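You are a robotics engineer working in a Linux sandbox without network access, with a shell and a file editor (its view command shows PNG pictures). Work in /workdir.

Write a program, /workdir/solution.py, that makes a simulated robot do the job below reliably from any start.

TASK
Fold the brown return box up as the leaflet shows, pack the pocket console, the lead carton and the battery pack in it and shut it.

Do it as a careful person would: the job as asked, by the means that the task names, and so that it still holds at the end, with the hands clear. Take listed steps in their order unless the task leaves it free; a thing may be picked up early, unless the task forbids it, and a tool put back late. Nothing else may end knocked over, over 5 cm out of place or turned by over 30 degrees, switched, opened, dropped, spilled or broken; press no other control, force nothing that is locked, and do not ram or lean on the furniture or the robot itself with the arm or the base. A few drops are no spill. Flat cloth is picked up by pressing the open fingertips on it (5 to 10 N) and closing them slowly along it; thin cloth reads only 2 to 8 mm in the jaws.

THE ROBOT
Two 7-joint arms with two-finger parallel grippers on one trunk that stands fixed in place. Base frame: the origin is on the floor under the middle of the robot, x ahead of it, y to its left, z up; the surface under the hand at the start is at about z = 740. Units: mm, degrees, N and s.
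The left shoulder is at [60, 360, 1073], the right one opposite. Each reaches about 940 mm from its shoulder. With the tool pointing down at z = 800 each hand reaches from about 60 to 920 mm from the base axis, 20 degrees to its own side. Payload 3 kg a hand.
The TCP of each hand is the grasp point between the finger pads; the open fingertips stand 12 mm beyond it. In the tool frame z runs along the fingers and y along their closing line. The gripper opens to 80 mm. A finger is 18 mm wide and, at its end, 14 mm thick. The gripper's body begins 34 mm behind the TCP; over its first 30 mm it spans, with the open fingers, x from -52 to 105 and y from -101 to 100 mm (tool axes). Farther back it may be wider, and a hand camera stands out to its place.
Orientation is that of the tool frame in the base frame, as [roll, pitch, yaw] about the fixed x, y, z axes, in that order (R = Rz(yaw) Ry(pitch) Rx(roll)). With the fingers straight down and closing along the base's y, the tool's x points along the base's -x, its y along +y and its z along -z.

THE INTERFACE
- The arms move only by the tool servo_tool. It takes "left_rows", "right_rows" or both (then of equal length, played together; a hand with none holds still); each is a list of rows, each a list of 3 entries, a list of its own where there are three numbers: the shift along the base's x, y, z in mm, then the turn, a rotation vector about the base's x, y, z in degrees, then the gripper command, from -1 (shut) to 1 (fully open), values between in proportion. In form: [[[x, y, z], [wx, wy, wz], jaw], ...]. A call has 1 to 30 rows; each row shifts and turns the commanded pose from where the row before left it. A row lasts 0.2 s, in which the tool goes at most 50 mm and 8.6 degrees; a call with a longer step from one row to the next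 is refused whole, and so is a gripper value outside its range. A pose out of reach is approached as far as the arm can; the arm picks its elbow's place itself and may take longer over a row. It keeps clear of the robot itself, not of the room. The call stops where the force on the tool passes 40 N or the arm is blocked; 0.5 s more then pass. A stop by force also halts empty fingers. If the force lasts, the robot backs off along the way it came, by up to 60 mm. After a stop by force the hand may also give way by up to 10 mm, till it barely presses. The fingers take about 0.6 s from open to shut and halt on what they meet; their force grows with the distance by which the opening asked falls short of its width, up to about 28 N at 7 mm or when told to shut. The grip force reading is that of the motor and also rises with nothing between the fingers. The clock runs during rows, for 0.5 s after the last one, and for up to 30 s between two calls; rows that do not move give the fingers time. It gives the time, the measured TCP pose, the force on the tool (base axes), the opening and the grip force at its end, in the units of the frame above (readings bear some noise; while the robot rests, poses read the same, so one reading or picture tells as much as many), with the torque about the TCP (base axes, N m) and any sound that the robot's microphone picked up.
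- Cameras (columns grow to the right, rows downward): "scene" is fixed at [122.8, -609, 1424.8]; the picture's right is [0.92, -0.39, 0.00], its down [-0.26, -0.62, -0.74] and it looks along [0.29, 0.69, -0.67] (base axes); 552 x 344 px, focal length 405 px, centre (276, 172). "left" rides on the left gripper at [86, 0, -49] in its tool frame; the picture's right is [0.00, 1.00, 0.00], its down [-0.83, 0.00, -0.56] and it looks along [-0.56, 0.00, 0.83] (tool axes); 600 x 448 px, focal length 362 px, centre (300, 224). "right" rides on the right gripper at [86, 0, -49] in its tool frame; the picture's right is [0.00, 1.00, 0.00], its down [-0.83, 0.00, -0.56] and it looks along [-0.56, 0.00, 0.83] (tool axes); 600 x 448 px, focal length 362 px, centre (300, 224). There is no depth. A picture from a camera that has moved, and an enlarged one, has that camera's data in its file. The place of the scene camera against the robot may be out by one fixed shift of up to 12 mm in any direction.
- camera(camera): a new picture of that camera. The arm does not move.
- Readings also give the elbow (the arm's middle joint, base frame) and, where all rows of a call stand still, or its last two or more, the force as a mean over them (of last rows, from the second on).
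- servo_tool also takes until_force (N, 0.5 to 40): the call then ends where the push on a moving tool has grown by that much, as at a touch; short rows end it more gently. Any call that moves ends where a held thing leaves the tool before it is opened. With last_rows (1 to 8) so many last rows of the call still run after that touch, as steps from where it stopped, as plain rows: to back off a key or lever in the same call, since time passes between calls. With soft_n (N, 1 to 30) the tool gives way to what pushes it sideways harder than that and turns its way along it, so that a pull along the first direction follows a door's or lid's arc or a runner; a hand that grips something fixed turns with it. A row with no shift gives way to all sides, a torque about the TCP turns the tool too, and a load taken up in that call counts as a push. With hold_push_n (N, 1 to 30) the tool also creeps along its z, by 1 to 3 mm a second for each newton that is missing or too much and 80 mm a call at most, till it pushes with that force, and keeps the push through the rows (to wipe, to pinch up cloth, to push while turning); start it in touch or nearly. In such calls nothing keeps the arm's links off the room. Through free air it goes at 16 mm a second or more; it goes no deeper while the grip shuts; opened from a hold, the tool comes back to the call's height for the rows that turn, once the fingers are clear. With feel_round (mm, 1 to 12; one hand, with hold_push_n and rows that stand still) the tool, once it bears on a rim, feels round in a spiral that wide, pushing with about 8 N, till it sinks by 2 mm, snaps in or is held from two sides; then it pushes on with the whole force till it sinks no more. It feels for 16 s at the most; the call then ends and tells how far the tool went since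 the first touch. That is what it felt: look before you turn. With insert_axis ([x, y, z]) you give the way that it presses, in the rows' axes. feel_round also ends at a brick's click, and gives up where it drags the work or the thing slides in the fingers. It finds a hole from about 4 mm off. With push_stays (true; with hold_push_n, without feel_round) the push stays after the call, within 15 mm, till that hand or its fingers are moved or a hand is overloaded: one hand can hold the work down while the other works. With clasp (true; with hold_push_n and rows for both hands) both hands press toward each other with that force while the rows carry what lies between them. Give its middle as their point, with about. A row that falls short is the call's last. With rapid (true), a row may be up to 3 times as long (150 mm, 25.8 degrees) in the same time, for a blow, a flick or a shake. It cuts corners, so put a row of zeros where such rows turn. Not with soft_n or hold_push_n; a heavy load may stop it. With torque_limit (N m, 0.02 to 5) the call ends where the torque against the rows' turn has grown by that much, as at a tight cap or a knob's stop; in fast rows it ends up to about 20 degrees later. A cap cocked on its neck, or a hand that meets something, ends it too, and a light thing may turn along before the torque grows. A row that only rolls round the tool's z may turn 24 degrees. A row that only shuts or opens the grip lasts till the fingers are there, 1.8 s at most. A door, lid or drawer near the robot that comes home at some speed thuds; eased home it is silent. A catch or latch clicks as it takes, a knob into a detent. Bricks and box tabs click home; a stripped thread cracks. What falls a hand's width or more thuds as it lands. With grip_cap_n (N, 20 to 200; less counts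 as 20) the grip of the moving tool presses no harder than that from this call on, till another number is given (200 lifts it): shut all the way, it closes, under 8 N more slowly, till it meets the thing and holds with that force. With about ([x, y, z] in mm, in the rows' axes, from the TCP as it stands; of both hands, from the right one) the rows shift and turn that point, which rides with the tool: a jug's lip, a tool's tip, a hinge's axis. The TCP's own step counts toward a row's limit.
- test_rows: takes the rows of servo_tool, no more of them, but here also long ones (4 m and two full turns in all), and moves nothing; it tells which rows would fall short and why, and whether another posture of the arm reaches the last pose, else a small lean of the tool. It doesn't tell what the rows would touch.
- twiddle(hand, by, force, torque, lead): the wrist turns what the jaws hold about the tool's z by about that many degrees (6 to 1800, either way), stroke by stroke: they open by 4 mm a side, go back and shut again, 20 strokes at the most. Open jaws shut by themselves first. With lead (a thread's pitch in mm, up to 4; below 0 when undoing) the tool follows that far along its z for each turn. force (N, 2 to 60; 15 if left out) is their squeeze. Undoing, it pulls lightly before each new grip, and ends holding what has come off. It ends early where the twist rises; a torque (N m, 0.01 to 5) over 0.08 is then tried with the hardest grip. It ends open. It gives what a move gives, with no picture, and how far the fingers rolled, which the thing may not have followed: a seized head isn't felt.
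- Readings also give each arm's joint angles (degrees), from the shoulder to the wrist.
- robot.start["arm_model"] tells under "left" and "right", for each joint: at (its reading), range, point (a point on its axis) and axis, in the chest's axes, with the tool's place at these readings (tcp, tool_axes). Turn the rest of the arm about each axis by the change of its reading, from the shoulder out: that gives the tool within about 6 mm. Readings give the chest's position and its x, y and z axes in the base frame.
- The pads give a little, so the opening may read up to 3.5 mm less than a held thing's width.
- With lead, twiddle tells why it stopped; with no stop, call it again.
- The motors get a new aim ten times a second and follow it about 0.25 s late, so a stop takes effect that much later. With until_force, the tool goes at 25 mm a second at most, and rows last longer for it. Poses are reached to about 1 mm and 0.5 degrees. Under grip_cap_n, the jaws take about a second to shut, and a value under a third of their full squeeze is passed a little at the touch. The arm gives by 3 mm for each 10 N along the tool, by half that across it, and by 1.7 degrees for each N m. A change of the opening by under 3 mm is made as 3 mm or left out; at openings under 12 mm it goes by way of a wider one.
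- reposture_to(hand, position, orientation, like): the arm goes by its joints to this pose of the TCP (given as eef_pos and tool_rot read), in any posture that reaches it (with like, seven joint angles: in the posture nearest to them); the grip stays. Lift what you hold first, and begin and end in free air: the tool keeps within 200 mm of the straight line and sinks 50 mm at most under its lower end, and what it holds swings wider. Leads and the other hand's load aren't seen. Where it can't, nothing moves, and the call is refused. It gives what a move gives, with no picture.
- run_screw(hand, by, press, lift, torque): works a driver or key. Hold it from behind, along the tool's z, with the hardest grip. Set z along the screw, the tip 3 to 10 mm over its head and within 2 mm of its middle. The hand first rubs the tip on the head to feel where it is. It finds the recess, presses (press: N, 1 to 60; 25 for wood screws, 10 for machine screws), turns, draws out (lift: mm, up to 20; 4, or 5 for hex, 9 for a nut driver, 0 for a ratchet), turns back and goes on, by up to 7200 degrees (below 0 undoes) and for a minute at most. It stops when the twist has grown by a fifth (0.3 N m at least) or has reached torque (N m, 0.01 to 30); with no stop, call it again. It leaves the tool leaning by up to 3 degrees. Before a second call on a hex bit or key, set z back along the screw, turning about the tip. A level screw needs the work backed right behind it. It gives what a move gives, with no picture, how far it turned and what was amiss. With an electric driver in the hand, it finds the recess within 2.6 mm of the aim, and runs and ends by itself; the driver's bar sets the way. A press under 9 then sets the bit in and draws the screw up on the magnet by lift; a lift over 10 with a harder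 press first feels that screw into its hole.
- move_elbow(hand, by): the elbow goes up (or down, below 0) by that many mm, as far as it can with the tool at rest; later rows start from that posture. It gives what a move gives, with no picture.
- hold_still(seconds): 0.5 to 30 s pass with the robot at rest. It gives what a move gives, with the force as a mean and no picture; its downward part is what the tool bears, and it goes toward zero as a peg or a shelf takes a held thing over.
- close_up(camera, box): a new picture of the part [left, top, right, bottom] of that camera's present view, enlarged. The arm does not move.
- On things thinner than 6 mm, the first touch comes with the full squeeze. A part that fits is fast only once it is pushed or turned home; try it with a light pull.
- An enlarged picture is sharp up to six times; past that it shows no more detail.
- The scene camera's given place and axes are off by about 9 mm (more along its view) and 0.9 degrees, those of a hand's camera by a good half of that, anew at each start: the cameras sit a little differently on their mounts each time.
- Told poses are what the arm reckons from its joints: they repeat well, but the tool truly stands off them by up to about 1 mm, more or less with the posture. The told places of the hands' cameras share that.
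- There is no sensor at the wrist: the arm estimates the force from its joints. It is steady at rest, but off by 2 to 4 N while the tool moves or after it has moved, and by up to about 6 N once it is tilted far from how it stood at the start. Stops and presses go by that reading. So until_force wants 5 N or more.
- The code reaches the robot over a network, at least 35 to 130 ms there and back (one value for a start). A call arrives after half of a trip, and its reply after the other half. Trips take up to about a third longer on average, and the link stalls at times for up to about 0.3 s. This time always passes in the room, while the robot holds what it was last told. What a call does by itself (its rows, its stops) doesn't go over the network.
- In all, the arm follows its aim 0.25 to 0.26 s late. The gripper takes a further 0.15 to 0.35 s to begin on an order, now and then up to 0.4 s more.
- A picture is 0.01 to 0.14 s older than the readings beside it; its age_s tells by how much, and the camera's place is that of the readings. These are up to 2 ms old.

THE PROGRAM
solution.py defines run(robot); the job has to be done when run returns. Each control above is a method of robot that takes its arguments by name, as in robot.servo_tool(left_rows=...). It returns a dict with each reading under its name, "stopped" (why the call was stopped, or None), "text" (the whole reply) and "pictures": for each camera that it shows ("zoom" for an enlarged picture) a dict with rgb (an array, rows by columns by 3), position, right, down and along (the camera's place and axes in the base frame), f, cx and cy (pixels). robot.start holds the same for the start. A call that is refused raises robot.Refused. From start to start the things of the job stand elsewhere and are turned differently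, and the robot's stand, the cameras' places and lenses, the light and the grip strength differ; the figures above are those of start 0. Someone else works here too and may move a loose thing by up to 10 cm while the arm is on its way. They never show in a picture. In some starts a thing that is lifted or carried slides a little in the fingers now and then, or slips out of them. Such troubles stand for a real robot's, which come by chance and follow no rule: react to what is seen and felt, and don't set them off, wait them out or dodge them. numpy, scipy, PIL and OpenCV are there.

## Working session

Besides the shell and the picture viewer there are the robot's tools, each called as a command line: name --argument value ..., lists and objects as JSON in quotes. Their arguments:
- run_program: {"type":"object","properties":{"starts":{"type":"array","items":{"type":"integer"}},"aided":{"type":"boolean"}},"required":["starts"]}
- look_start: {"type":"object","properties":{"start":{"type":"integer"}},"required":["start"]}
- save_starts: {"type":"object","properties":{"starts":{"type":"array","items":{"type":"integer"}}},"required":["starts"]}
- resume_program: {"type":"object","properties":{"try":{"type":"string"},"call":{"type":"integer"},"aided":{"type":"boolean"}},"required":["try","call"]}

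Start 0 reads:
time_s: 0.0
left_eef_pos: [611.1, 205.3, 1076.8]
left_tool_rot: [-180.0, -0.1, -180.0]
left_force: [0.1, 0.0, 0.0]
left_ft_torque: [0.0, 0.01, -0.01]
left_opening: 80.1
left_finger_force: 0.1
left_joint angles: [11.1, 4.1, 4.7, 112.6, -0.4, 63.4, 16.0]
left_elbow: [160.8, 332.8, 1382.1]
right_eef_pos: [488.8, -233.8, 1056.1]
right_tool_rot: [180.0, 0.0, 180.0]
right_force: [0.0, 0.0, 0.0]
right_ft_torque: [0.0, 0.0, 0.0]
right_opening: 80.1
right_finger_force: 0.1
right_joint angles: [8.2, -16.4, 7.8, 138.7, 2.6, 57.6, 14.3]
right_elbow: [48.0, -351.0, 1398.9]
chest position: [0.1, 0.0, 1073.0]
chest axes: [[1.0, 0.0004, 0.0], [-0.0004, 1.0, 0.0], [0.0, 0.0, 1.0]]
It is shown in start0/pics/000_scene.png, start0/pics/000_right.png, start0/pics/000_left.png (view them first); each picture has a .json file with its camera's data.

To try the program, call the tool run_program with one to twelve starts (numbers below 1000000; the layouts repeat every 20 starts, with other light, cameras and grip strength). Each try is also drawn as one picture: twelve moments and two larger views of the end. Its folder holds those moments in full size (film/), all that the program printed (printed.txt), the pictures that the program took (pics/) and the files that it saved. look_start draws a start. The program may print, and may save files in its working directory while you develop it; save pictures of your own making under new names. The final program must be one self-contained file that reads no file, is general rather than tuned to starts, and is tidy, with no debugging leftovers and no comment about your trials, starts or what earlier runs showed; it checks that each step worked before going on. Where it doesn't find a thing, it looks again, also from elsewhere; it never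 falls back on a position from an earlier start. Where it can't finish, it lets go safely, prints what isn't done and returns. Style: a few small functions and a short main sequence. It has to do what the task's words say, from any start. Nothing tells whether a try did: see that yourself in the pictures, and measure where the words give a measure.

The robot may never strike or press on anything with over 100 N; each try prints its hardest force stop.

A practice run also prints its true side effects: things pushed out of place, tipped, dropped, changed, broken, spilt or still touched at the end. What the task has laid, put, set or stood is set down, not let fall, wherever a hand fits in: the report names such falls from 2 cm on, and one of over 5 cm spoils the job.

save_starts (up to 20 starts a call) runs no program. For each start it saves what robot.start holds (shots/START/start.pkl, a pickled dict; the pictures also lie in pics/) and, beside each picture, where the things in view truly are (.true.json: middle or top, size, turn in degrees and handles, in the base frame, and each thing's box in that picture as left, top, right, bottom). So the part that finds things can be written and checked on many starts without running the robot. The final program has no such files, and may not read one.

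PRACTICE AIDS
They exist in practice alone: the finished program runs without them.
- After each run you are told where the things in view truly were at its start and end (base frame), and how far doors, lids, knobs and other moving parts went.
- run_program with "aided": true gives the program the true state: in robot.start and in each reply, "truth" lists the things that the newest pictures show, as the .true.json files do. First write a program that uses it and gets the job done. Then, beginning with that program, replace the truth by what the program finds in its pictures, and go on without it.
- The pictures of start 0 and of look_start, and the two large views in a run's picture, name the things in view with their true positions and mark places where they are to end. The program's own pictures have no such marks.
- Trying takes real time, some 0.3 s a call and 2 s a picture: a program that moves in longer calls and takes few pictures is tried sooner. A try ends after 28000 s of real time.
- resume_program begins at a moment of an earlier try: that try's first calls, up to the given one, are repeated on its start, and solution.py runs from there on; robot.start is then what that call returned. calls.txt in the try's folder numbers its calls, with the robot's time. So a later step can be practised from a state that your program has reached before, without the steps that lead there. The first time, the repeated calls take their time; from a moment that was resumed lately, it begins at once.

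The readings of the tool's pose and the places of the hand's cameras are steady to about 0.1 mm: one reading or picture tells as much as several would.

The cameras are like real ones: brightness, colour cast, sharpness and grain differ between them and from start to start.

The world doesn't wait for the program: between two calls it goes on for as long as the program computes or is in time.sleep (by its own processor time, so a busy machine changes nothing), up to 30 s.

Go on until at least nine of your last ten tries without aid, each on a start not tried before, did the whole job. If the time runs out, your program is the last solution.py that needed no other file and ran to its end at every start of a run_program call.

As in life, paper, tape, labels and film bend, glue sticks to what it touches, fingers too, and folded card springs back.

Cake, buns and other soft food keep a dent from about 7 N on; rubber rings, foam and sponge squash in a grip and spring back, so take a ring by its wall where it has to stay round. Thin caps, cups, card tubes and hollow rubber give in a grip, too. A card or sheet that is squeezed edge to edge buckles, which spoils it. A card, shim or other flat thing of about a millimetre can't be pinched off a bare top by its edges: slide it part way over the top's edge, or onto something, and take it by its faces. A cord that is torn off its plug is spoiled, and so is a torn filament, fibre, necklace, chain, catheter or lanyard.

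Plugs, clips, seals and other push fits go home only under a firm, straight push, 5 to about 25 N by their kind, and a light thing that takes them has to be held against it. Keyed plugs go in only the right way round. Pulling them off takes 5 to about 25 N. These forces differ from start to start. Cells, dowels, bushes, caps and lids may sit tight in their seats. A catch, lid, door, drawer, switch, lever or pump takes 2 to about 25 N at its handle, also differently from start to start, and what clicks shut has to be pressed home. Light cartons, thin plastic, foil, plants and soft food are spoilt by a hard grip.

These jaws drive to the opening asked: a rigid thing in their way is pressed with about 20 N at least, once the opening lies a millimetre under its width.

```bash
cd /workdir; ls -laR . | head -50; cat start0/pics/*.json; nproc; free -g; python3 -V
```

```text
.:
total 16
drwxr-xr-x  4 agent agent 4096 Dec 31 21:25 .
drwxr-xr-x 22 root  root  4096 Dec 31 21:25 ..
drwxr-xr-x  2 agent agent 4096 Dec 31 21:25 pics
drwxr-xr-x  3 agent agent 4096 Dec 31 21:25 start0

./pics:
total 8
drwxr-xr-x 2 agent agent 4096 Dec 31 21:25 .
drwxr-xr-x 4 agent agent 4096 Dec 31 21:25 ..

./start0:
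total 12
drwxr-xr-x 3 agent agent 4096 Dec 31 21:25 .
drwxr-xr-x 4 agent agent 4096 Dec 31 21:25 ..
drwxr-xr-x 2 agent agent 4096 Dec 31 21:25 pics

./start0/pics:
total 924
drwxr-xr-x 2 agent agent   4096 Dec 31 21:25 .
drwxr-xr-x 3 agent agent   4096 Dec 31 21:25 ..
-rw-r--r-- 1 agent agent    190 Jan  1  1970 000_left.json
-rw-r--r-- 1 agent agent 311684 Jan  1  1970 000_left.png
-rw-r--r-- 1 agent agent    195 Jan  1  1970 000_right.json
-rw-r--r-- 1 agent agent 329353 Jan  1  1970 000_right.png
-rw-r--r-- 1 agent agent    197 Jan  1  1970 000_scene.json
-rw-r--r-- 1 agent agent 274883 Jan  1  1970 000_scene.png
{"position": [525.2, 205.1, 1126.0], "right": [-0.0009, 1.0, 0.0029], "down": [0.828, -0.001, 0.5606], "along": [0.5606, 0.0029, -0.828], "f": 361.6, "cx": 300.0, "cy": 224.0, "age_s": 0.04}{"position": [402.6, -233.8, 1104.7], "right": [-0.0004, 1.0, 0.0033], "down": [0.8274, -0.0016, 0.5616], "along": [0.5616, 0.0029, -0.8274], "f": 361.6, "cx": 300.0, "cy": 224.0, "age_s": 0.023}{"position": [122.8, -609.0, 1424.8], "right": [0.9225, -0.3861, 0.0], "down": [-0.2585, -0.6177, -0.7427], "along": [0.2867, 0.6851, -0.6696], "f": 405.0, "cx": 276.0, "cy": 172.0, "age_s": 0.092}2
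               total        used        free      shared  buff/cache   available
Mem:               3           0           3           0           0           3
Swap:              0           0           0
Python 3.13.15
```

View /workdir/start0/pics/000_scene.png

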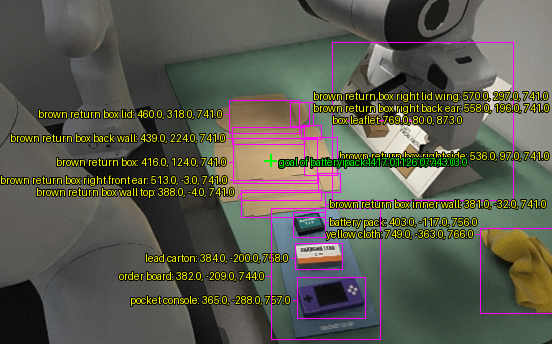

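View /workdir/start0/pics/000_right.png

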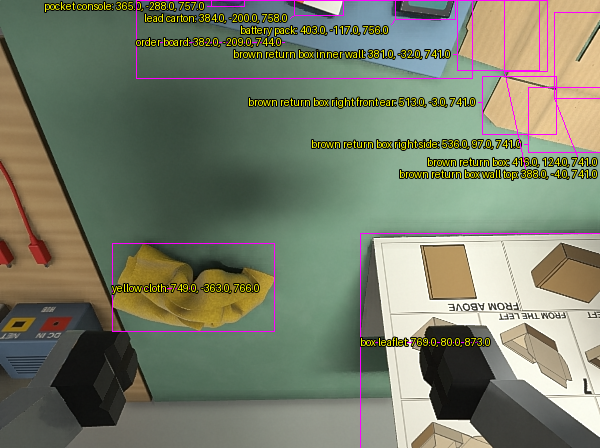

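View /workdir/start0/pics/000_left.png

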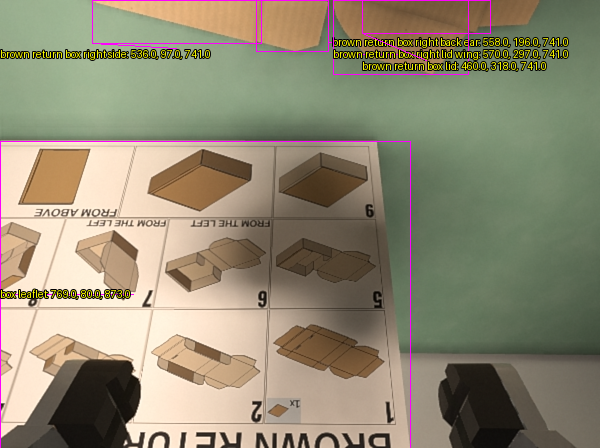

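save_starts --starts '[0,1,2,3,4,5,6,7,8,9,10,11,12,13,14,15,16,17,18,19]'

```text
shots/0: start.pkl, pics/000_scene.true.json, pics/000_right.true.json, pics/000_left.true.json
shots/1: start.pkl, pics/000_scene.true.json, pics/000_right.true.json, pics/000_left.true.json
shots/2: start.pkl, pics/000_scene.true.json, pics/000_right.true.json, pics/000_left.true.json
shots/3: start.pkl, pics/000_scene.true.json, pics/000_right.true.json, pics/000_left.true.json
shots/4: start.pkl, pics/000_scene.true.json, pics/000_right.true.json, pics/000_left.true.json
shots/5: start.pkl, pics/000_scene.true.json, pics/000_right.true.json, pics/000_left.true.json
shots/6: start.pkl, pics/000_scene.true.json, pics/000_right.true.json, pics/000_left.true.json
shots/7: start.pkl, pics/000_scene.true.json, pics/000_right.true.json, pics/000_left.true.json
shots/8: start.pkl, pics/000_scene.true.json, pics/000_right.true.json, pics/000_left.true.json
shots/9: start.pkl, pics/000_scene.true.json, pics/000_right.true.json, pics/000_left.true.json
shots/10: start.pkl, pics/000_scene.true.json, pics/000_right.true.json, pics/000_left.true.json
shots/11: start.pkl, pics/000_scene.true.json, pics/000_right.true.json, pics/000_left.true.json
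shots/12: start.pkl, pics/000_scene.true.json, pics/000_right.true.json, pics/000_left.true.json
shots/13: start.pkl, pics/000_scene.true.json, pics/000_right.true.json, pics/000_left.true.json
shots/14: start.pkl, pics/000_scene.true.json, pics/000_right.true.json, pics/000_left.true.json
shots/15: start.pkl, pics/000_scene.true.json, pics/000_right.true.json, pics/000_left.true.json
shots/16: start.pkl, pics/000_scene.true.json, pics/000_right.true.json, pics/000_left.true.json
shots/17: start.pkl, pics/000_scene.true.json, pics/000_right.true.json, pics/000_left.true.json
shots/18: start.pkl, pics/000_scene.true.json, pics/000_right.true.json, pics/000_left.true.json
shots/19: start.pkl, pics/000_scene.true.json, pics/000_right.true.json, pics/000_left.true.json
```

look_start --start 1

```text
time_s: 0.0
left_eef_pos: [407.5, 47.6, 1045.6]
left_tool_rot: [180.0, 0.0, 180.0]
left_force: [0.1, 0.0, -0.1]
left_ft_torque: [-0.01, 0.01, 0.0]
left_opening: 80.1
left_finger_force: 0.0
left_joint angles: [34.9, -12.1, 6.8, 136.0, 1.7, 56.1, 40.6]
left_elbow: [66.0, 344.0, 1399.0]
right_eef_pos: [506.1, -393.2, 1008.5]
right_tool_rot: [-180.0, 0.0, -180.0]
right_force: [-0.4, -0.1, 0.5]
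right_ft_torque: [0.03, -0.01, 0.01]
right_opening: 80.1
right_finger_force: 0.0
right_joint angles: [-4.0, -12.5, -0.2, 142.5, -0.1, 49.9, -4.1]
right_elbow: [72.0, -360.9, 1399.1]
chest position: [0.1, -0.1, 1073.0]
chest axes: [[1.0, 0.0, 0.0], [0.0, 1.0, 0.0], [0.0, 0.0, 1.0]]
pictures: runs/002_start1/pics/000_scene.png, runs/002_start1/pics/000_right.png, runs/002_start1/pics/000_left.png
```

```bash
cd /workdir; cat shots/0/pics/000_scene.true.json; echo; cat shots/0/pics/000_left.true.json; echo;  python3 -c "
import pickle
d=pickle.load(open('shots/0/start.pkl','rb'))
for k,v in d.items():
    if k!='pictures': print(k,repr(v)[:3000])
print({k:{a:(b if a!='rgb' else b.shape) for a,b in v.items()} for k,v in d['pictures'].items()})
"; pip list 2>/dev/null
```

```text
{"time_s": 0.0, "things": [{"name": "brown return box", "centre": [416.0, 124.0, 741.0], "size": [193.0, 153.0, 3.0], "yaw": -13.0, "tilt": 0, "foot_top_z": [740.0, 743.0], "box": [233, 138, 317, 183]}, {"name": "pocket console", "centre": [365.0, -288.0, 757.0], "size": [112.0, 54.0, 18.0], "yaw": -9.0, "tilt": 0, "foot_top_z": [748.0, 766.0], "box": [297, 277, 365, 318]}, {"name": "brown return box inside", "top": [417.0, 126.0, 743.0], "size": [166.0, 116.0], "yaw": -13.0}, {"name": "lead carton", "centre": [384.0, -200.0, 758.0], "size": [85.0, 42.0, 20.0], "yaw": -16.0, "tilt": 0, "foot_top_z": [748.0, 768.0], "box": [295, 243, 342, 269]}, {"name": "battery pack", "centre": [403.0, -117.0, 756.0], "size": [58.0, 44.0, 17.0], "yaw": -6.0, "tilt": 0, "foot_top_z": [748.0, 765.0], "box": [293, 212, 325, 237]}, {"name": "box leaflet", "centre": [769.0, 80.0, 873.0], "size": [420.0, 193.0, 265.0], "yaw": -90.0, "tilt": 0, "foot_top_z": [740.0, 1005.0], "box": [332, 42, 513, 200]}, {"name": "order board",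 "centre": [382.0, -209.0, 744.0], "size": [150.0, 280.0, 8.0], "yaw": -12.0, "tilt": 0, "foot_top_z": [740.0, 748.0], "box": [271, 208, 380, 339]}, {"name": "brown return box right back ear", "centre": [558.0, 196.0, 741.0], "handles": [[559.0, 219.0, 741.0]], "moves": "turns", "axis": [0.98, -0.22, 0.0], "pivot": [552.0, 168.0, 741.0], "now": 0.0, "shut_open": [90.0, 0.0], "box": [301, 125, 321, 139]}, {"name": "brown return box right lid wing", "centre": [570.0, 297.0, 741.0], "handles": [[588.0, 305.0, 741.0]], "moves": "turns", "axis": [-0.22, -0.98, 0.0], "pivot": [550.0, 298.0, 741.0], "now": 0.0, "shut_open": [90.0, 0.0], "box": [290, 102, 309, 126]}, {"name": "brown return box right side", "centre": [536.0, 97.0, 741.0], "moves": "turns", "axis": [-0.22, -0.98, 0.0], "pivot": [511.0, 103.0, 741.0], "now": 0.0, "shut_open": [90.0, 0.0], "box": [304, 137, 337, 175]}, {"name": "brown return box back wall", "centre": [439.0, 224.0, 741.0], "moves": "turns", "axis": [0.98, -0.22, 0.0], "pivot": [433.0, 199.0, 741.0], "now": -0.0, "shut_open": [90.0, 0.0], "box": [232, 127, 304, 144]}, {"name": "brown return box lid", "centre": [460.0, 318.0, 741.0], "moves": "turns", "axis": [0.98, -0.22, 0.0], "pivot": [445.0, 248.0, 741.0], "now": 0.0, "shut_open": [90.0, 0.0], "box": [229, 100, 299, 133]}, {"name": "brown return box inner wall", "centre": [381.0, -32.0, 741.0], "handles": [[378.0, -48.0, 741.0]], "moves": "turns", "axis": [-0.98, 0.22, 0.0], "pivot": [387.0, -7.0, 741.0], "now": -0.0, "shut_open": [90.0, 0.0], "box": [241, 192, 325, 217]}, {"name": "brown return box right front ear", "centre": [513.0, -3.0, 741.0], "handles": [[504.0, -24.0, 741.0]], "moves": "turns", "axis": [-0.98, 0.22, 0.0], "pivot": [520.0, 26.0, 741.0], "now": -0.0, "shut_open": [90.0, 0.0],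 "box": [318, 173, 340, 192]}, {"name": "brown return box wall top", "centre": [388.0, -4.0, 741.0], "moves": "turns", "axis": [-0.98, 0.22, 0.0], "pivot": [388.0, 0.0, 741.0], "now": -0.0, "shut_open": [90.0, 0.0], "box": [241, 190, 321, 200]}, {"name": "yellow cloth", "centre": [749.0, -363.0, 766.0], "corners": [[678.0, -418.0, 746.0], [782.0, -482.0, 754.0], [794.0, -286.0, 744.0], [741.0, -258.0, 741.0]], "top_z": 823.0, "own_corners": [[750.0, -381.0, 741.0], [741.0, -258.0, 741.0], [727.0, -443.0, 755.0], [770.0, -477.0, 741.0]], "lies_open": 0.2, "box": [480, 228, 552, 313]}]}
{"time_s": 0.0, "things": [{"name": "brown return box", "centre": [416.0, 124.0, 741.0], "size": [193.0, 153.0, 3.0], "yaw": -13.0, "tilt": 0, "foot_top_z": [740.0, 743.0]}, {"name": "pocket console", "centre": [365.0, -288.0, 757.0], "size": [112.0, 54.0, 18.0], "yaw": -9.0, "tilt": 0, "foot_top_z": [748.0, 766.0]}, {"name": "brown return box inside", "top": [417.0, 126.0, 743.0], "size": [166.0, 116.0], "yaw": -13.0}, {"name": "lead carton", "centre": [384.0, -200.0, 758.0], "size": [85.0, 42.0, 20.0], "yaw": -16.0, "tilt": 0, "foot_top_z": [748.0, 768.0]}, {"name": "battery pack", "centre": [403.0, -117.0, 756.0], "size": [58.0, 44.0, 17.0], "yaw": -6.0, "tilt": 0, "foot_top_z": [748.0, 765.0]}, {"name": "box leaflet", "centre": [769.0, 80.0, 873.0], "size": [420.0, 193.0, 265.0], "yaw": -90.0, "tilt": 0, "foot_top_z": [740.0, 1005.0], "box": [0, 141, 410, 448]}, {"name": "order board", "centre": [382.0, -209.0, 744.0], "size": [150.0, 280.0, 8.0], "yaw": -12.0, "tilt": 0, "foot_top_z": [740.0, 748.0]}, {"name": "brown return box right back ear", "centre": [558.0, 196.0, 741.0], "handles": [[559.0, 219.0, 741.0]], "moves": "turns", "axis": [0.98, -0.22, 0.0], "pivot": [552.0, 168.0, 741.0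], "now": 0.0, "shut_open": [90.0, 0.0], "box": [256, 0, 328, 51]}, {"name": "brown return box right lid wing", "centre": [570.0, 297.0, 741.0], "handles": [[588.0, 305.0, 741.0]], "moves": "turns", "axis": [-0.22, -0.98, 0.0], "pivot": [550.0, 298.0, 741.0], "now": 0.0, "shut_open": [90.0, 0.0], "box": [333, 0, 468, 74]}, {"name": "brown return box right side", "centre": [536.0, 97.0, 741.0], "moves": "turns", "axis": [-0.22, -0.98, 0.0], "pivot": [511.0, 103.0, 741.0], "now": 0.0, "shut_open": [90.0, 0.0], "box": [92, 0, 261, 43]}, {"name": "brown return box back wall", "centre": [439.0, 224.0, 741.0], "moves": "turns", "axis": [0.98, -0.22, 0.0], "pivot": [433.0, 199.0, 741.0], "now": -0.0, "shut_open": [90.0, 0.0]}, {"name": "brown return box lid", "centre": [460.0, 318.0, 741.0], "moves": "turns", "axis": [0.98, -0.22, 0.0], "pivot": [445.0, 248.0, 741.0], "now": 0.0, "shut_open": [90.0, 0.0], "box": [362, 0, 490, 33]}, {"name": "brown return box inner wall", "centre": [381.0, -32.0, 741.0], "handles": [[378.0, -48.0, 741.0]], "moves": "turns", "axis": [-0.98, 0.22, 0.0], "pivot": [387.0, -7.0, 741.0], "now": -0.0, "shut_open": [90.0, 0.0]}, {"name": "brown return box right front ear", "centre": [513.0, -3.0, 741.0], "handles": [[504.0, -24.0, 741.0]], "moves": "turns", "axis": [-0.98, 0.22, 0.0], "pivot": [520.0, 26.0, 741.0], "now": -0.0, "shut_open": [90.0, 0.0]}, {"name": "brown return box wall top", "centre": [388.0, -4.0, 741.0], "moves": "turns", "axis": [-0.98, 0.22, 0.0], "pivot": [388.0, 0.0, 741.0], "now": -0.0, "shut_open": [90.0, 0.0]}, {"name": "yellow cloth", "centre": [749.0, -363.0, 766.0], "corners": [[678.0, -418.0, 746.0], [782.0, -482.0, 754.0], [794.0, -286.0, 744.0], [741.0, -258.0, 741.0]], "top_z": 823.0, "own_corners": [[750.0, -381.0, 741.0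], [741.0, -258.0, 741.0], [727.0, -443.0, 755.0], [770.0, -477.0, 741.0]], "lies_open": 0.2}]}
stopped None
text 'time_s: 0.0\nleft_eef_pos: [611.1, 205.3, 1076.8]\nleft_tool_rot: [-180.0, -0.1, -180.0]\nleft_force: [0.1, 0.0, 0.0]\nleft_ft_torque: [0.0, 0.01, -0.01]\nleft_opening: 80.1\nleft_finger_force: 0.1\nleft_joint angles: [11.1, 4.1, 4.7, 112.6, -0.4, 63.4, 16.0]\nleft_elbow: [160.8, 332.8, 1382.1]\nright_eef_pos: [488.8, -233.8, 1056.1]\nright_tool_rot: [180.0, 0.0, 180.0]\nright_force: [0.0, 0.0, 0.0]\nright_ft_torque: [0.0, 0.0, 0.0]\nright_opening: 80.1\nright_finger_force: 0.1\nright_joint angles: [8.2, -16.4, 7.8, 138.7, 2.6, 57.6, 14.3]\nright_elbow: [48.0, -351.0, 1398.9]\nchest position: [0.1, 0.0, 1073.0]\nchest axes: [[1.0, 0.0004, 0.0], [-0.0004, 1.0, 0.0], [0.0, 0.0, 1.0]]'
time_s 0.0
left_eef_pos [611.1, 205.3, 1076.8]
left_tool_rot [-180.0, -0.1, -180.0]
left_force [0.1, 0.0, 0.0]
left_ft_torque [0.0, 0.01, -0.01]
left_opening 80.1
left_finger_force 0.1
left_joint angles [11.1, 4.1, 4.7, 112.6, -0.4, 63.4, 16.0]
left_elbow [160.8, 332.8, 1382.1]
right_eef_pos [488.8, -233.8, 1056.1]
right_tool_rot [180.0, 0.0, 180.0]
right_force [0.0, 0.0, 0.0]
right_ft_torque [0.0, 0.0, 0.0]
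right_opening 80.1
right_finger_force 0.1
right_joint angles [8.2, -16.4, 7.8, 138.7, 2.6, 57.6, 14.3]
right_elbow [48.0, -351.0, 1398.9]
chest position [0.1, 0.0, 1073.0]
chest axes [[1.0, 0.0004, 0.0], [-0.0004, 1.0, 0.0], [0.0, 0.0, 1.0]]
arm_model {'left': {'at': [11.11, 4.05, 4.7, 112.62, -0.35, 63.4, 15.98], 'range': [[-164.0, 164.0], [-99.0, 99.0], [-164.0, 164.0], [6.0, 174.0], [-164.0, 164.0], [-33.0, 179.0], [-209.0, 119.0]], 'point': [[60.0, 360.0, 0.0], [60.0, 360.0, 0.0], [81.9, 355.7, 315.2], [161.1, 333.3, 309.4], [526.8, 229.2, 210.8], [526.8, 229.2, 210.8], [611.3, 205.0, 103.7]], 'axis': [[0.0, 0.0, -1.0], [0.1927, 0.9813, 0.0], [-0.0694, 0.0136, -0.9975], [0.2723, 0.9622, -0.0058], [-0.8592, 0.2458, 0.4487], [0.2749, 0.9615, -0.0003], [0.0011, 0.0, 1.0]], 'slides': [False, False, False, False, False, False, False], 'tcp': [611.1, 205.0, 3.7], 'tool_axes': [[-1.0, -0.0004, 0.0011], [-0.0004, 1.0, 0.0], [-0.0011, 0.0, -1.0]]}, 'right': {'at': [8.25, -16.44, 7.78, 138.73, 2.62, 57.59, 14.32], 'range': [[-164.0, 164.0], [-99.0, 99.0], [-164.0, 164.0], [6.0, 174.0], [-164.0, 164.0], [-33.0, 179.0], [-209.0, 119.0]], 'point': [[60.0, -360.0, 0.0], [60.0, -360.0, 0.0], [-28.5, -372.8, 303.1], [47.5, -350.5, 326.2], [403.5, -255.8, 190.0], [403.5, -255.8, 190.0], [488.8, -234.0, 83.0]], 'axis': [[0.0, 0.0, 1.0], [-0.1435, 0.9897, 0.0], [-0.28, -0.0406, 0.9591], [-0.2706, 0.9619, -0.0383], [0.818, 0.2088, -0.5359], [-0.2471, 0.969, 0.0003], [0.0, 0.0003, -1.0]], 'slides': [False, False, False, False, False, False, False], 'tcp': [488.8, -234.0, -17.0], 'tool_axes': [[-1.0, 0.0002, 0.0], [0.0002, 1.0, 0.0003], [0.0, 0.0003, -1.0]]}}
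{'scene': {'position': array([ 122.8, -609. , 1424.8]), 'right': array([ 0.9225, -0.3861,  0.    ]), 'down': array([-0.2585, -0.6177, -0.7427]), 'along': array([ 0.2867,  0.6851, -0.6696]), 'f': 405.0, 'cx': 276.0, 'cy': 172.0, 'age_s': 0.092, 'rgb': (344, 552, 3)}, 'right': {'position': array([ 402.6, -233.8, 1104.7]), 'right': array([-4.0e-04,  1.0e+00,  3.3e-03]), 'down': array([ 0.8274, -0.0016,  0.5616]), 'along': array([ 0.5616,  0.0029, -0.8274]), 'f': 361.6, 'cx': 300.0, 'cy': 224.0, 'age_s': 0.023, 'rgb': (448, 600, 3)}, 'left': {'position': array([ 525.2,  205.1, 1126. ]), 'right': array([-9.0e-04,  1.0e+00,  2.9e-03]), 'down': array([ 0.828 , -0.001 ,  0.5606]), 'along': array([ 0.5606,  0.0029, -0.828 ]), 'f': 361.6, 'cx': 300.0, 'cy': 224.0, 'age_s': 0.04, 'rgb': (448, 600, 3)}}
```

```bash
cd /workdir; mkdir -p tmp; python3 -c "
from PIL import Image
for g in range(2):
    im=Image.new('RGB',(552*3,344*4))
    for i in range(10):
        im.paste(Image.open(f'shots/{g*10+i}/pics/000_scene.png'),((i%3)*552,(i//3)*344))
    im.save(f'tmp/scenes{g}.png')
"
```

```text
(no output)
```

View /workdir/tmp/scenes0.png

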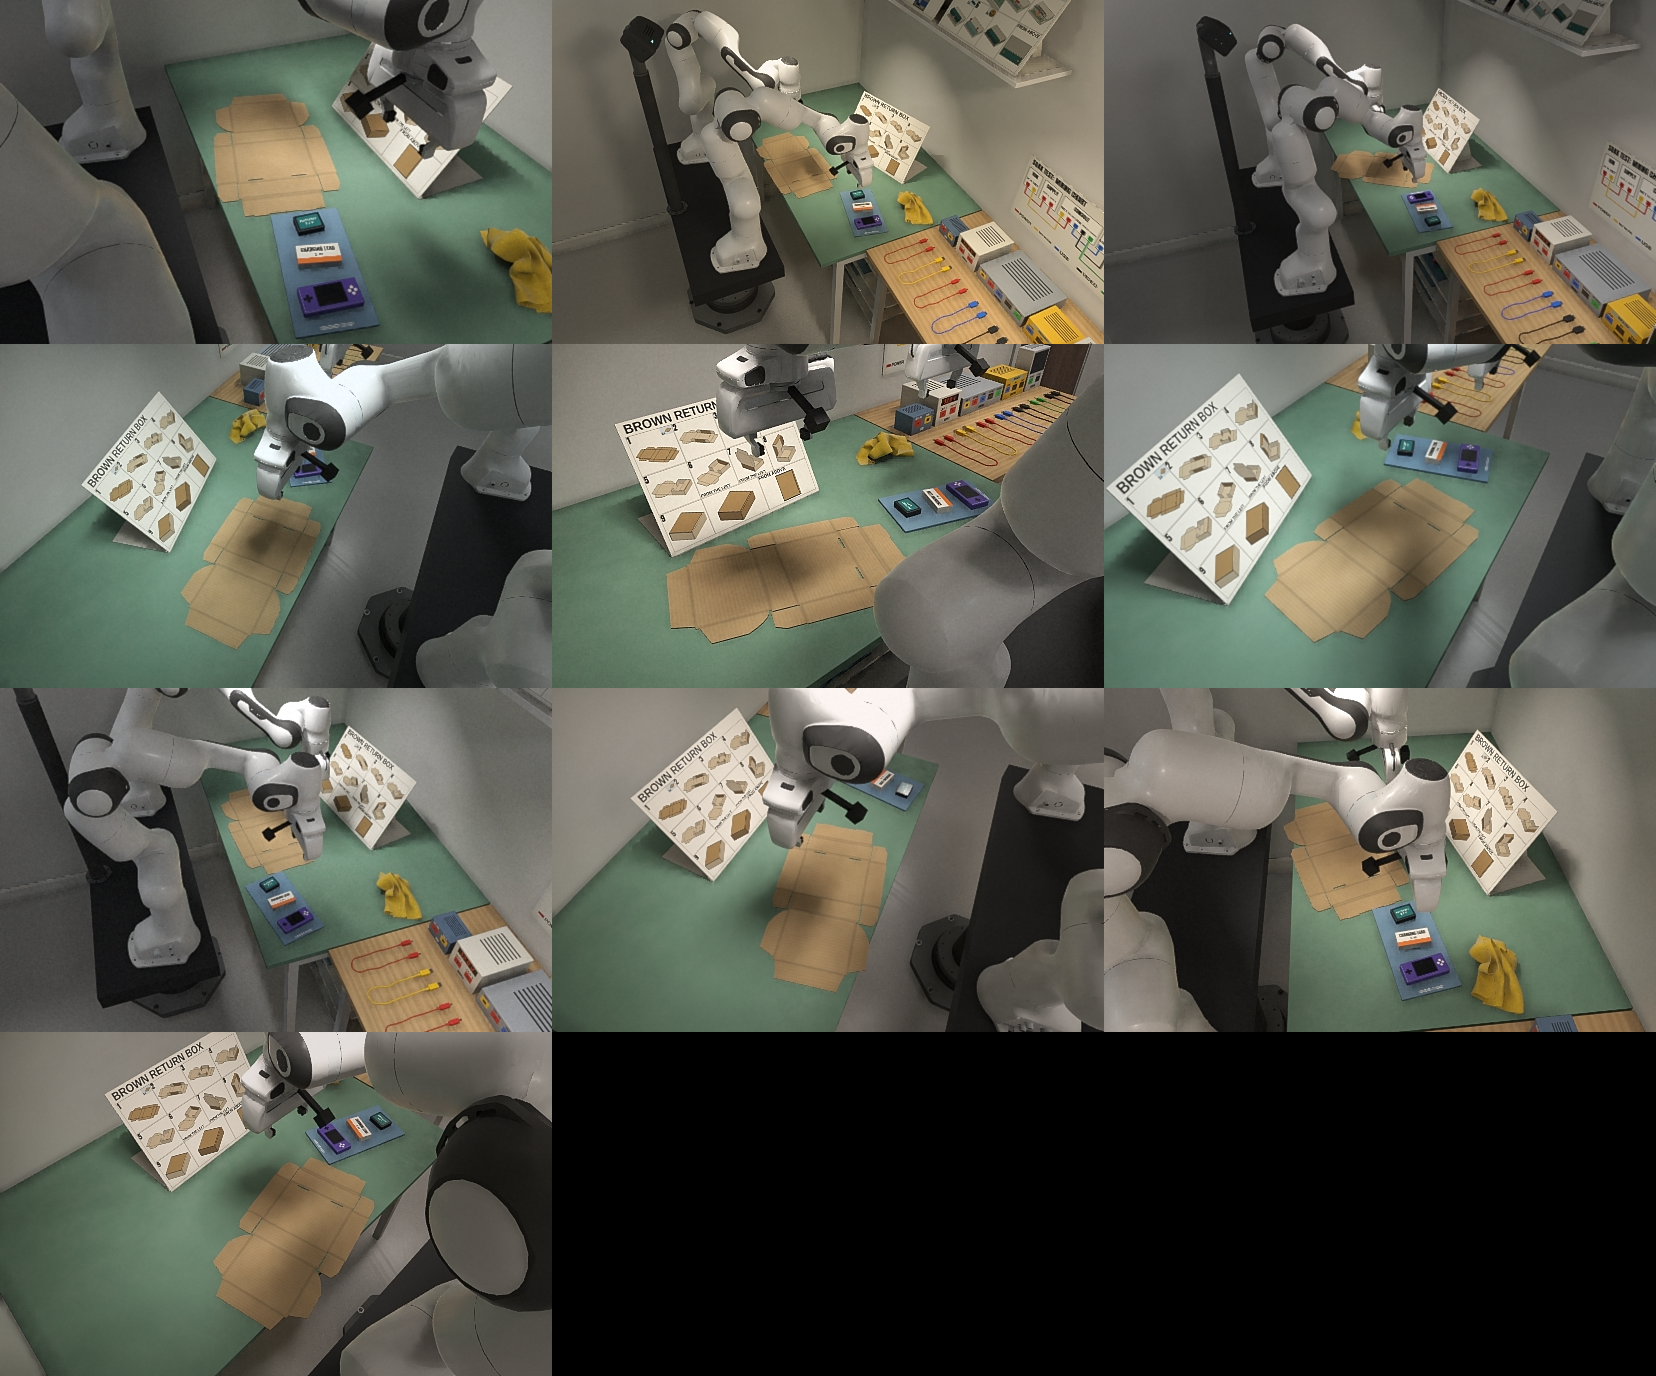

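View /workdir/tmp/scenes1.png

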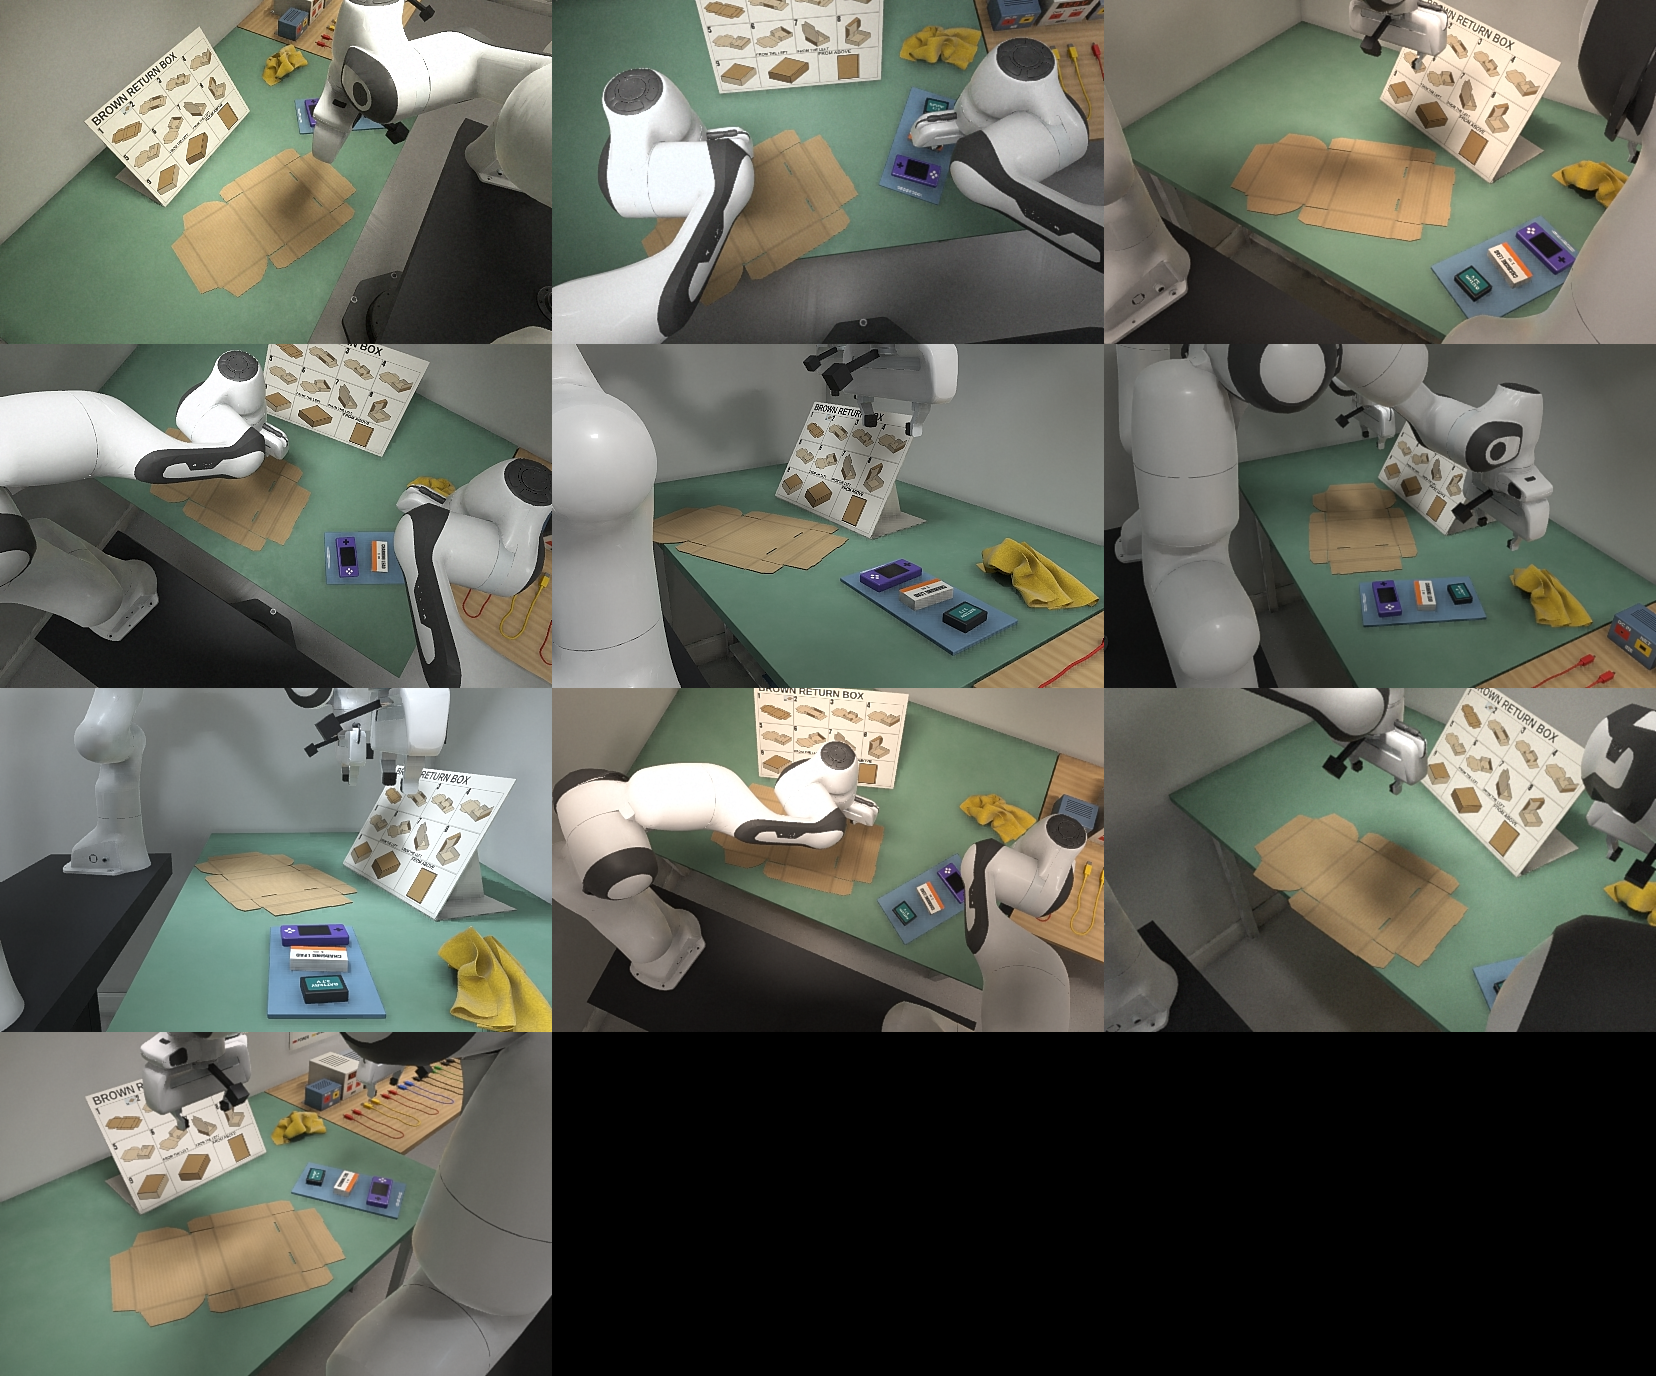

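```bash
cd /workdir; python3 -c "
import json,pickle
names=set()
for s in range(20):
    T={}
    for c in ['scene','left','right']:
        for t in json.load(open(f'shots/{s}/pics/000_{c}.true.json'))['things']:
            T[t['name']]=t
    names|=set(T)
    d=pickle.load(open(f'shots/{s}/start.pkl','rb'))
    def f(n):
        t=T.get(n)
        return (t['centre'],t.get('size'),t.get('yaw')) if t else None
    print(s,'box',f('brown return box'),'board',f('order board'),'leaf',f('box leaflet'),'cloth',f('yellow cloth'))
    print('    ',f('pocket console'),f('lead carton'),f('battery pack'))
    print('    ',d['left_eef_pos'],d['right_eef_pos'],d['chest position'],d['pictures']['left']['f'],d['pictures']['left']['rgb'].shape,d['pictures']['scene']['f'])
print(sorted(names))
"; python3 -c "
import importlib
for m in ['mujoco','scipy','cv2','matplotlib','torch','sklearn','skimage','numba','trimesh']:
    try: print(m, importlib.import_module(m).__version__)
    except Exception as e: print(m,'no')
"; which gcc g++ cc
```

```text
0 box ([416.0, 124.0, 741.0], [193.0, 153.0, 3.0], -13.0) board ([382.0, -209.0, 744.0], [150.0, 280.0, 8.0], -12.0) leaf ([769.0, 80.0, 873.0], [420.0, 193.0, 265.0], -90.0) cloth ([749.0, -363.0, 766.0], None, None)
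     ([365.0, -288.0, 757.0], [112.0, 54.0, 18.0], -9.0) ([384.0, -200.0, 758.0], [85.0, 42.0, 20.0], -16.0) ([403.0, -117.0, 756.0], [58.0, 44.0, 17.0], -6.0)
     [611.1, 205.3, 1076.8] [488.8, -233.8, 1056.1] [0.1, 0.0, 1073.0] 361.6 (448, 600, 3) 405.0
1 box ([436.0, 36.0, 741.0], [193.0, 153.0, 3.0], 3.0) board ([588.0, -344.0, 744.0], [150.0, 280.0, 8.0], -12.0) leaf None cloth None
     ([572.0, -422.0, 757.0], [112.0, 54.0, 18.0], -9.0) ([590.0, -334.0, 758.0], [85.0, 42.0, 20.0], -16.0) ([608.0, -251.0, 756.0], [58.0, 44.0, 17.0], -6.0)
     [407.5, 47.6, 1045.6] [506.1, -393.2, 1008.5] [0.1, -0.1, 1073.0] 361.6 (448, 600, 3) 472.6
2 box ([587.0, 222.0, 741.0], [193.0, 153.0, 3.0], 57.0) board ([592.0, -145.0, 744.0], [150.0, 280.0, 8.0], 174.0) leaf None cloth None
     ([600.0, -65.0, 757.0], [112.0, 54.0, 18.0], 177.0) ([591.0, -155.0, 758.0], [85.0, 42.0, 20.0], 170.0) ([581.0, -239.0, 756.0], [58.0, 44.0, 17.0], 180.0)
     [502.3, 280.1, 984.2] [488.5, -201.5, 990.0] [0.2, -0.1, 1073.1] 361.6 (448, 600, 3) 472.6
3 box ([619.0, 244.0, 741.0], [193.0, 153.0, 3.0], 4.0) board ([665.0, -152.0, 744.0], [150.0, 280.0, 8.0], -144.0) leaf None cloth None
     ([619.0, -87.0, 757.0], [112.0, 54.0, 18.0], -141.0) ([671.0, -160.0, 758.0], [85.0, 42.0, 20.0], -148.0) ([721.0, -229.0, 756.0], [58.0, 44.0, 17.0], -138.0)
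     [546.3, 235.8, 1035.7] [630.0, -265.3, 1047.1] [-0.0, 0.1, 1072.9] 361.6 (448, 600, 3) 310.4
4 box ([469.0, 257.0, 741.0], [193.0, 153.0, 3.0], -19.0) board ([459.0, -125.0, 744.0], [150.0, 280.0, 8.0], -18.0) leaf None cloth None
     ([434.0, -201.0, 757.0], [112.0, 54.0, 18.0], -15.0) ([462.0, -116.0, 758.0], [85.0, 42.0, 20.0], -22.0) ([489.0, -35.0, 756.0], [58.0, 44.0, 17.0], -12.0)
     [461.3, 338.1, 1063.8] [503.1, -103.0, 1044.9] [-0.0, 0.0, 1073.0] 361.6 (448, 600, 3) 442.8
5 box ([469.0, 63.0, 741.0], [193.0, 153.0, 3.0], -12.0) board ([508.0, -248.0, 744.0], [150.0, 280.0, 8.0], -75.0) leaf None cloth None
     ([431.0, -269.0, 757.0], [112.0, 54.0, 18.0], -72.0) ([518.0, -245.0, 758.0], [85.0, 42.0, 20.0], -79.0) ([600.0, -223.0, 756.0], [58.0, 44.0, 17.0], -69.0)
     [481.8, 59.1, 1007.4] [430.9, -290.8, 982.7] [-0.0, -0.0, 1073.0] 361.6 (448, 600, 3) 431.4
6 box ([492.0, 3.0, 741.0], [193.0, 153.0, 3.0], 4.0) board ([420.0, -339.0, 744.0], [150.0, 280.0, 8.0], 11.0) leaf ([874.0, 36.0, 873.0], [420.0, 193.0, 265.0], -80.0) cloth None
     ([436.0, -417.0, 757.0], [112.0, 54.0, 18.0], 14.0) ([418.0, -329.0, 758.0], [85.0, 42.0, 20.0], 7.0) ([401.0, -246.0, 756.0], [58.0, 44.0, 17.0], 17.0)
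     [657.3, 28.5, 977.4] [447.8, -398.4, 1079.1] [0.1, 0.1, 1073.0] 361.6 (448, 600, 3) 472.6
7 box ([567.0, 226.0, 741.0], [193.0, 153.0, 3.0], 12.0) board ([571.0, -200.0, 744.0], [150.0, 280.0, 8.0], 80.0) leaf None cloth None
     ([650.0, -214.0, 757.0], [112.0, 54.0, 18.0], 83.0) ([561.0, -198.0, 758.0], [85.0, 42.0, 20.0], 76.0) ([477.0, -184.0, 756.0], [58.0, 44.0, 17.0], 86.0)
     [575.0, 331.3, 1081.3] [591.7, -221.1, 1006.7] [-0.0, 0.1, 1073.0] 361.6 (448, 600, 3) 337.6
8 box ([416.0, 185.0, 741.0], [193.0, 153.0, 3.0], 17.0) board ([567.0, -119.0, 744.0], [150.0, 280.0, 8.0], 9.0) leaf ([840.0, 252.0, 873.0], [420.0, 193.0, 265.0], -76.0) cloth ([749.0, -213.0, 766.0], None, None)
     ([580.0, -197.0, 757.0], [112.0, 54.0, 18.0], 12.0) ([565.0, -109.0, 758.0], [85.0, 42.0, 20.0], 5.0) ([551.0, -25.0, 756.0], [58.0, 44.0, 17.0], 15.0)
     [539.7, 239.1, 1018.2] [547.6, -180.0, 1044.6] [-0.1, 0.0, 1073.0] 361.6 (448, 600, 3) 472.6
9 box ([436.0, 158.0, 741.0], [193.0, 153.0, 3.0], 14.0) board ([537.0, -170.0, 744.0], [150.0, 280.0, 8.0], 162.0) leaf None cloth ([799.0, -264.0, 766.0], None, None)
     ([562.0, -94.0, 757.0], [112.0, 54.0, 18.0], 165.0) ([534.0, -179.0, 758.0], [85.0, 42.0, 20.0], 158.0) ([507.0, -260.0, 756.0], [58.0, 44.0, 17.0], 168.0)
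     [502.3, 182.2, 1056.9] [622.8, -308.1, 988.9] [-0.1, 0.1, 1073.0] 361.6 (448, 600, 3) 363.2
10 box ([516.0, 75.0, 741.0], [193.0, 153.0, 3.0], -23.0) board ([526.0, -303.0, 744.0], [150.0, 280.0, 8.0], 125.0) leaf None cloth None
     ([592.0, -257.0, 757.0], [112.0, 54.0, 18.0], 128.0) ([518.0, -309.0, 758.0], [85.0, 42.0, 20.0], 121.0) ([448.0, -357.0, 756.0], [58.0, 44.0, 17.0], 131.0)
     [406.3, 61.1, 1073.6] [477.7, -419.2, 1011.6] [-0.1, -0.2, 1072.9] 361.6 (448, 600, 3) 354.9
11 box ([543.0, 212.0, 741.0], [193.0, 153.0, 3.0], 24.0) board ([641.0, -175.0, 744.0], [150.0, 280.0, 8.0], -117.0) leaf None cloth None
     ([570.0, -139.0, 757.0], [112.0, 54.0, 18.0], -114.0) ([650.0, -180.0, 758.0], [85.0, 42.0, 20.0], -121.0) ([726.0, -218.0, 756.0], [58.0, 44.0, 17.0], -111.0)
     [552.1, 302.5, 1043.8] [544.1, -170.0, 1024.4] [-0.1, 0.1, 1072.9] 361.6 (448, 600, 3) 448.5
12 box ([489.0, 133.0, 741.0], [193.0, 153.0, 3.0], 21.0) board ([444.0, -224.0, 744.0], [150.0, 280.0, 8.0], 61.0) leaf ([798.0, 67.0, 873.0], [420.0, 193.0, 265.0], -110.0) cloth ([749.0, -313.0, 766.0], None, None)
     ([513.0, -263.0, 757.0], [112.0, 54.0, 18.0], 64.0) ([435.0, -219.0, 758.0], [85.0, 42.0, 20.0], 57.0) ([361.0, -177.0, 756.0], [58.0, 44.0, 17.0], 67.0)
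     [580.9, 130.0, 1028.5] [580.6, -386.1, 986.0] [-0.1, 0.2, 1073.1] 361.6 (448, 600, 3) 472.6
13 box ([461.0, 250.0, 741.0], [193.0, 153.0, 3.0], 5.0) board None leaf None cloth None
     ([452.0, -111.0, 757.0], [112.0, 54.0, 18.0], -144.0) ([501.0, -187.0, 758.0], [85.0, 42.0, 20.0], -151.0) ([547.0, -258.0, 756.0], [58.0, 44.0, 17.0], -141.0)
     [519.8, 243.1, 977.4] [518.8, -211.7, 1077.2] [-0.0, 0.0, 1073.0] 361.6 (448, 600, 3) 365.9
14 box ([445.0, 69.0, 741.0], [193.0, 153.0, 3.0], 27.0) board ([549.0, -350.0, 744.0], [150.0, 280.0, 8.0], -180.0) leaf ([731.0, 131.0, 873.0], [420.0, 193.0, 265.0], -87.0) cloth ([749.0, -413.0, 766.0], None, None)
     ([549.0, -270.0, 757.0], [112.0, 54.0, 18.0], -177.0) ([549.0, -360.0, 758.0], [85.0, 42.0, 20.0], 176.0) ([549.0, -445.0, 756.0], [58.0, 44.0, 17.0], -174.0)
     [673.7, 48.1, 1058.3] [463.2, -349.5, 1055.6] [0.1, 0.1, 1073.1] 361.6 (448, 600, 3) 472.6
15 box ([538.0, 144.0, 741.0], [193.0, 153.0, 3.0], -20.0) board ([536.0, -186.0, 744.0], [150.0, 280.0, 8.0], -112.0) leaf ([845.0, 230.0, 873.0], [420.0, 193.0, 265.0], -90.0) cloth ([799.0, -313.0, 766.0], None, None)
     ([462.0, -156.0, 757.0], [112.0, 54.0, 18.0], -109.0) ([545.0, -189.0, 758.0], [85.0, 42.0, 20.0], -116.0) ([624.0, -221.0, 756.0], [58.0, 44.0, 17.0], -106.0)
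     [621.6, 231.2, 987.5] [616.7, -316.2, 990.0] [-0.1, -0.0, 1073.2] 361.6 (448, 600, 3) 472.6
16 box ([474.0, 181.0, 741.0], [193.0, 153.0, 3.0], 23.0) board ([525.0, -232.0, 744.0], [150.0, 280.0, 8.0], 178.0) leaf ([805.0, 169.0, 873.0], [420.0, 193.0, 265.0], -75.0) cloth ([749.0, -314.0, 766.0], None, None)
     ([527.0, -152.0, 757.0], [112.0, 54.0, 18.0], -179.0) ([525.0, -242.0, 758.0], [85.0, 42.0, 20.0], 174.0) ([522.0, -327.0, 756.0], [58.0, 44.0, 17.0], -176.0)
     [647.4, 241.3, 984.9] [618.4, -280.7, 1029.5] [0.1, -0.0, 1073.2] 361.6 (448, 600, 3) 472.6
17 box ([473.0, 99.0, 741.0], [193.0, 153.0, 3.0], 9.0) board ([437.0, -272.0, 744.0], [150.0, 280.0, 8.0], 53.0) leaf None cloth None
     ([501.0, -320.0, 757.0], [112.0, 54.0, 18.0], 56.0) ([429.0, -266.0, 758.0], [85.0, 42.0, 20.0], 49.0) ([362.0, -215.0, 756.0], [58.0, 44.0, 17.0], 59.0)
     [482.6, 45.3, 973.0] [460.9, -383.0, 1039.7] [0.1, 0.1, 1073.0] 361.6 (448, 600, 3) 472.6
18 box ([536.0, 205.0, 741.0], [193.0, 153.0, 3.0], 4.0) board ([603.0, -202.0, 744.0], [150.0, 280.0, 8.0], 57.0) leaf None cloth None
     ([670.0, -245.0, 757.0], [112.0, 54.0, 18.0], 60.0) ([594.0, -196.0, 758.0], [85.0, 42.0, 20.0], 53.0) ([523.0, -150.0, 756.0], [58.0, 44.0, 17.0], 63.0)
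     [550.6, 215.3, 1045.8] [637.2, -225.4, 1064.7] [0.1, -0.1, 1073.1] 361.6 (448, 600, 3) 472.6
19 box ([512.0, 194.0, 741.0], [193.0, 153.0, 3.0], -27.0) board ([497.0, -137.0, 744.0], [150.0, 280.0, 8.0], -67.0) leaf None cloth ([799.0, -264.0, 766.0], None, None)
     ([424.0, -169.0, 757.0], [112.0, 54.0, 18.0], -64.0) ([507.0, -133.0, 758.0], [85.0, 42.0, 20.0], -71.0) ([585.0, -99.0, 756.0], [58.0, 44.0, 17.0], -61.0)
     [575.4, 247.4, 1079.8] [504.2, -232.1, 1003.6] [-0.1, 0.0, 1073.0] 361.6 (448, 600, 3) 426.9
['battery pack', 'box leaflet', 'brown return box', 'brown return box back wall', 'brown return box front wall', 'brown return box inner wall', 'brown return box inside', 'brown return box left back ear', 'brown return box left front ear', 'brown return box left lid wing', 'brown return box left side', 'brown return box lid', 'brown return box lid flap', 'brown return box right back ear', 'brown return box right front ear', 'brown return box right lid wing', 'brown return box right side', 'brown return box wall top', 'lead carton', 'order board', 'pocket console', 'red power lead', 'red power plug', 'yellow cloth']
mujoco 3.10.0
scipy 1.16.1
cv2 4.12.0
matplotlib no
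torch no
sklearn no
skimage no
numba no
trimesh nowhich: no gcc in (/usr/local/sbin:/usr/local/bin:/usr/sbin:/usr/bin:/sbin:/bin)
which: no g++ in (/usr/local/sbin:/usr/local/bin:/usr/sbin:/usr/bin:/sbin:/bin)
which: no cc in (/usr/local/sbin:/usr/local/bin:/usr/sbin:/usr/bin:/sbin:/bin)
```

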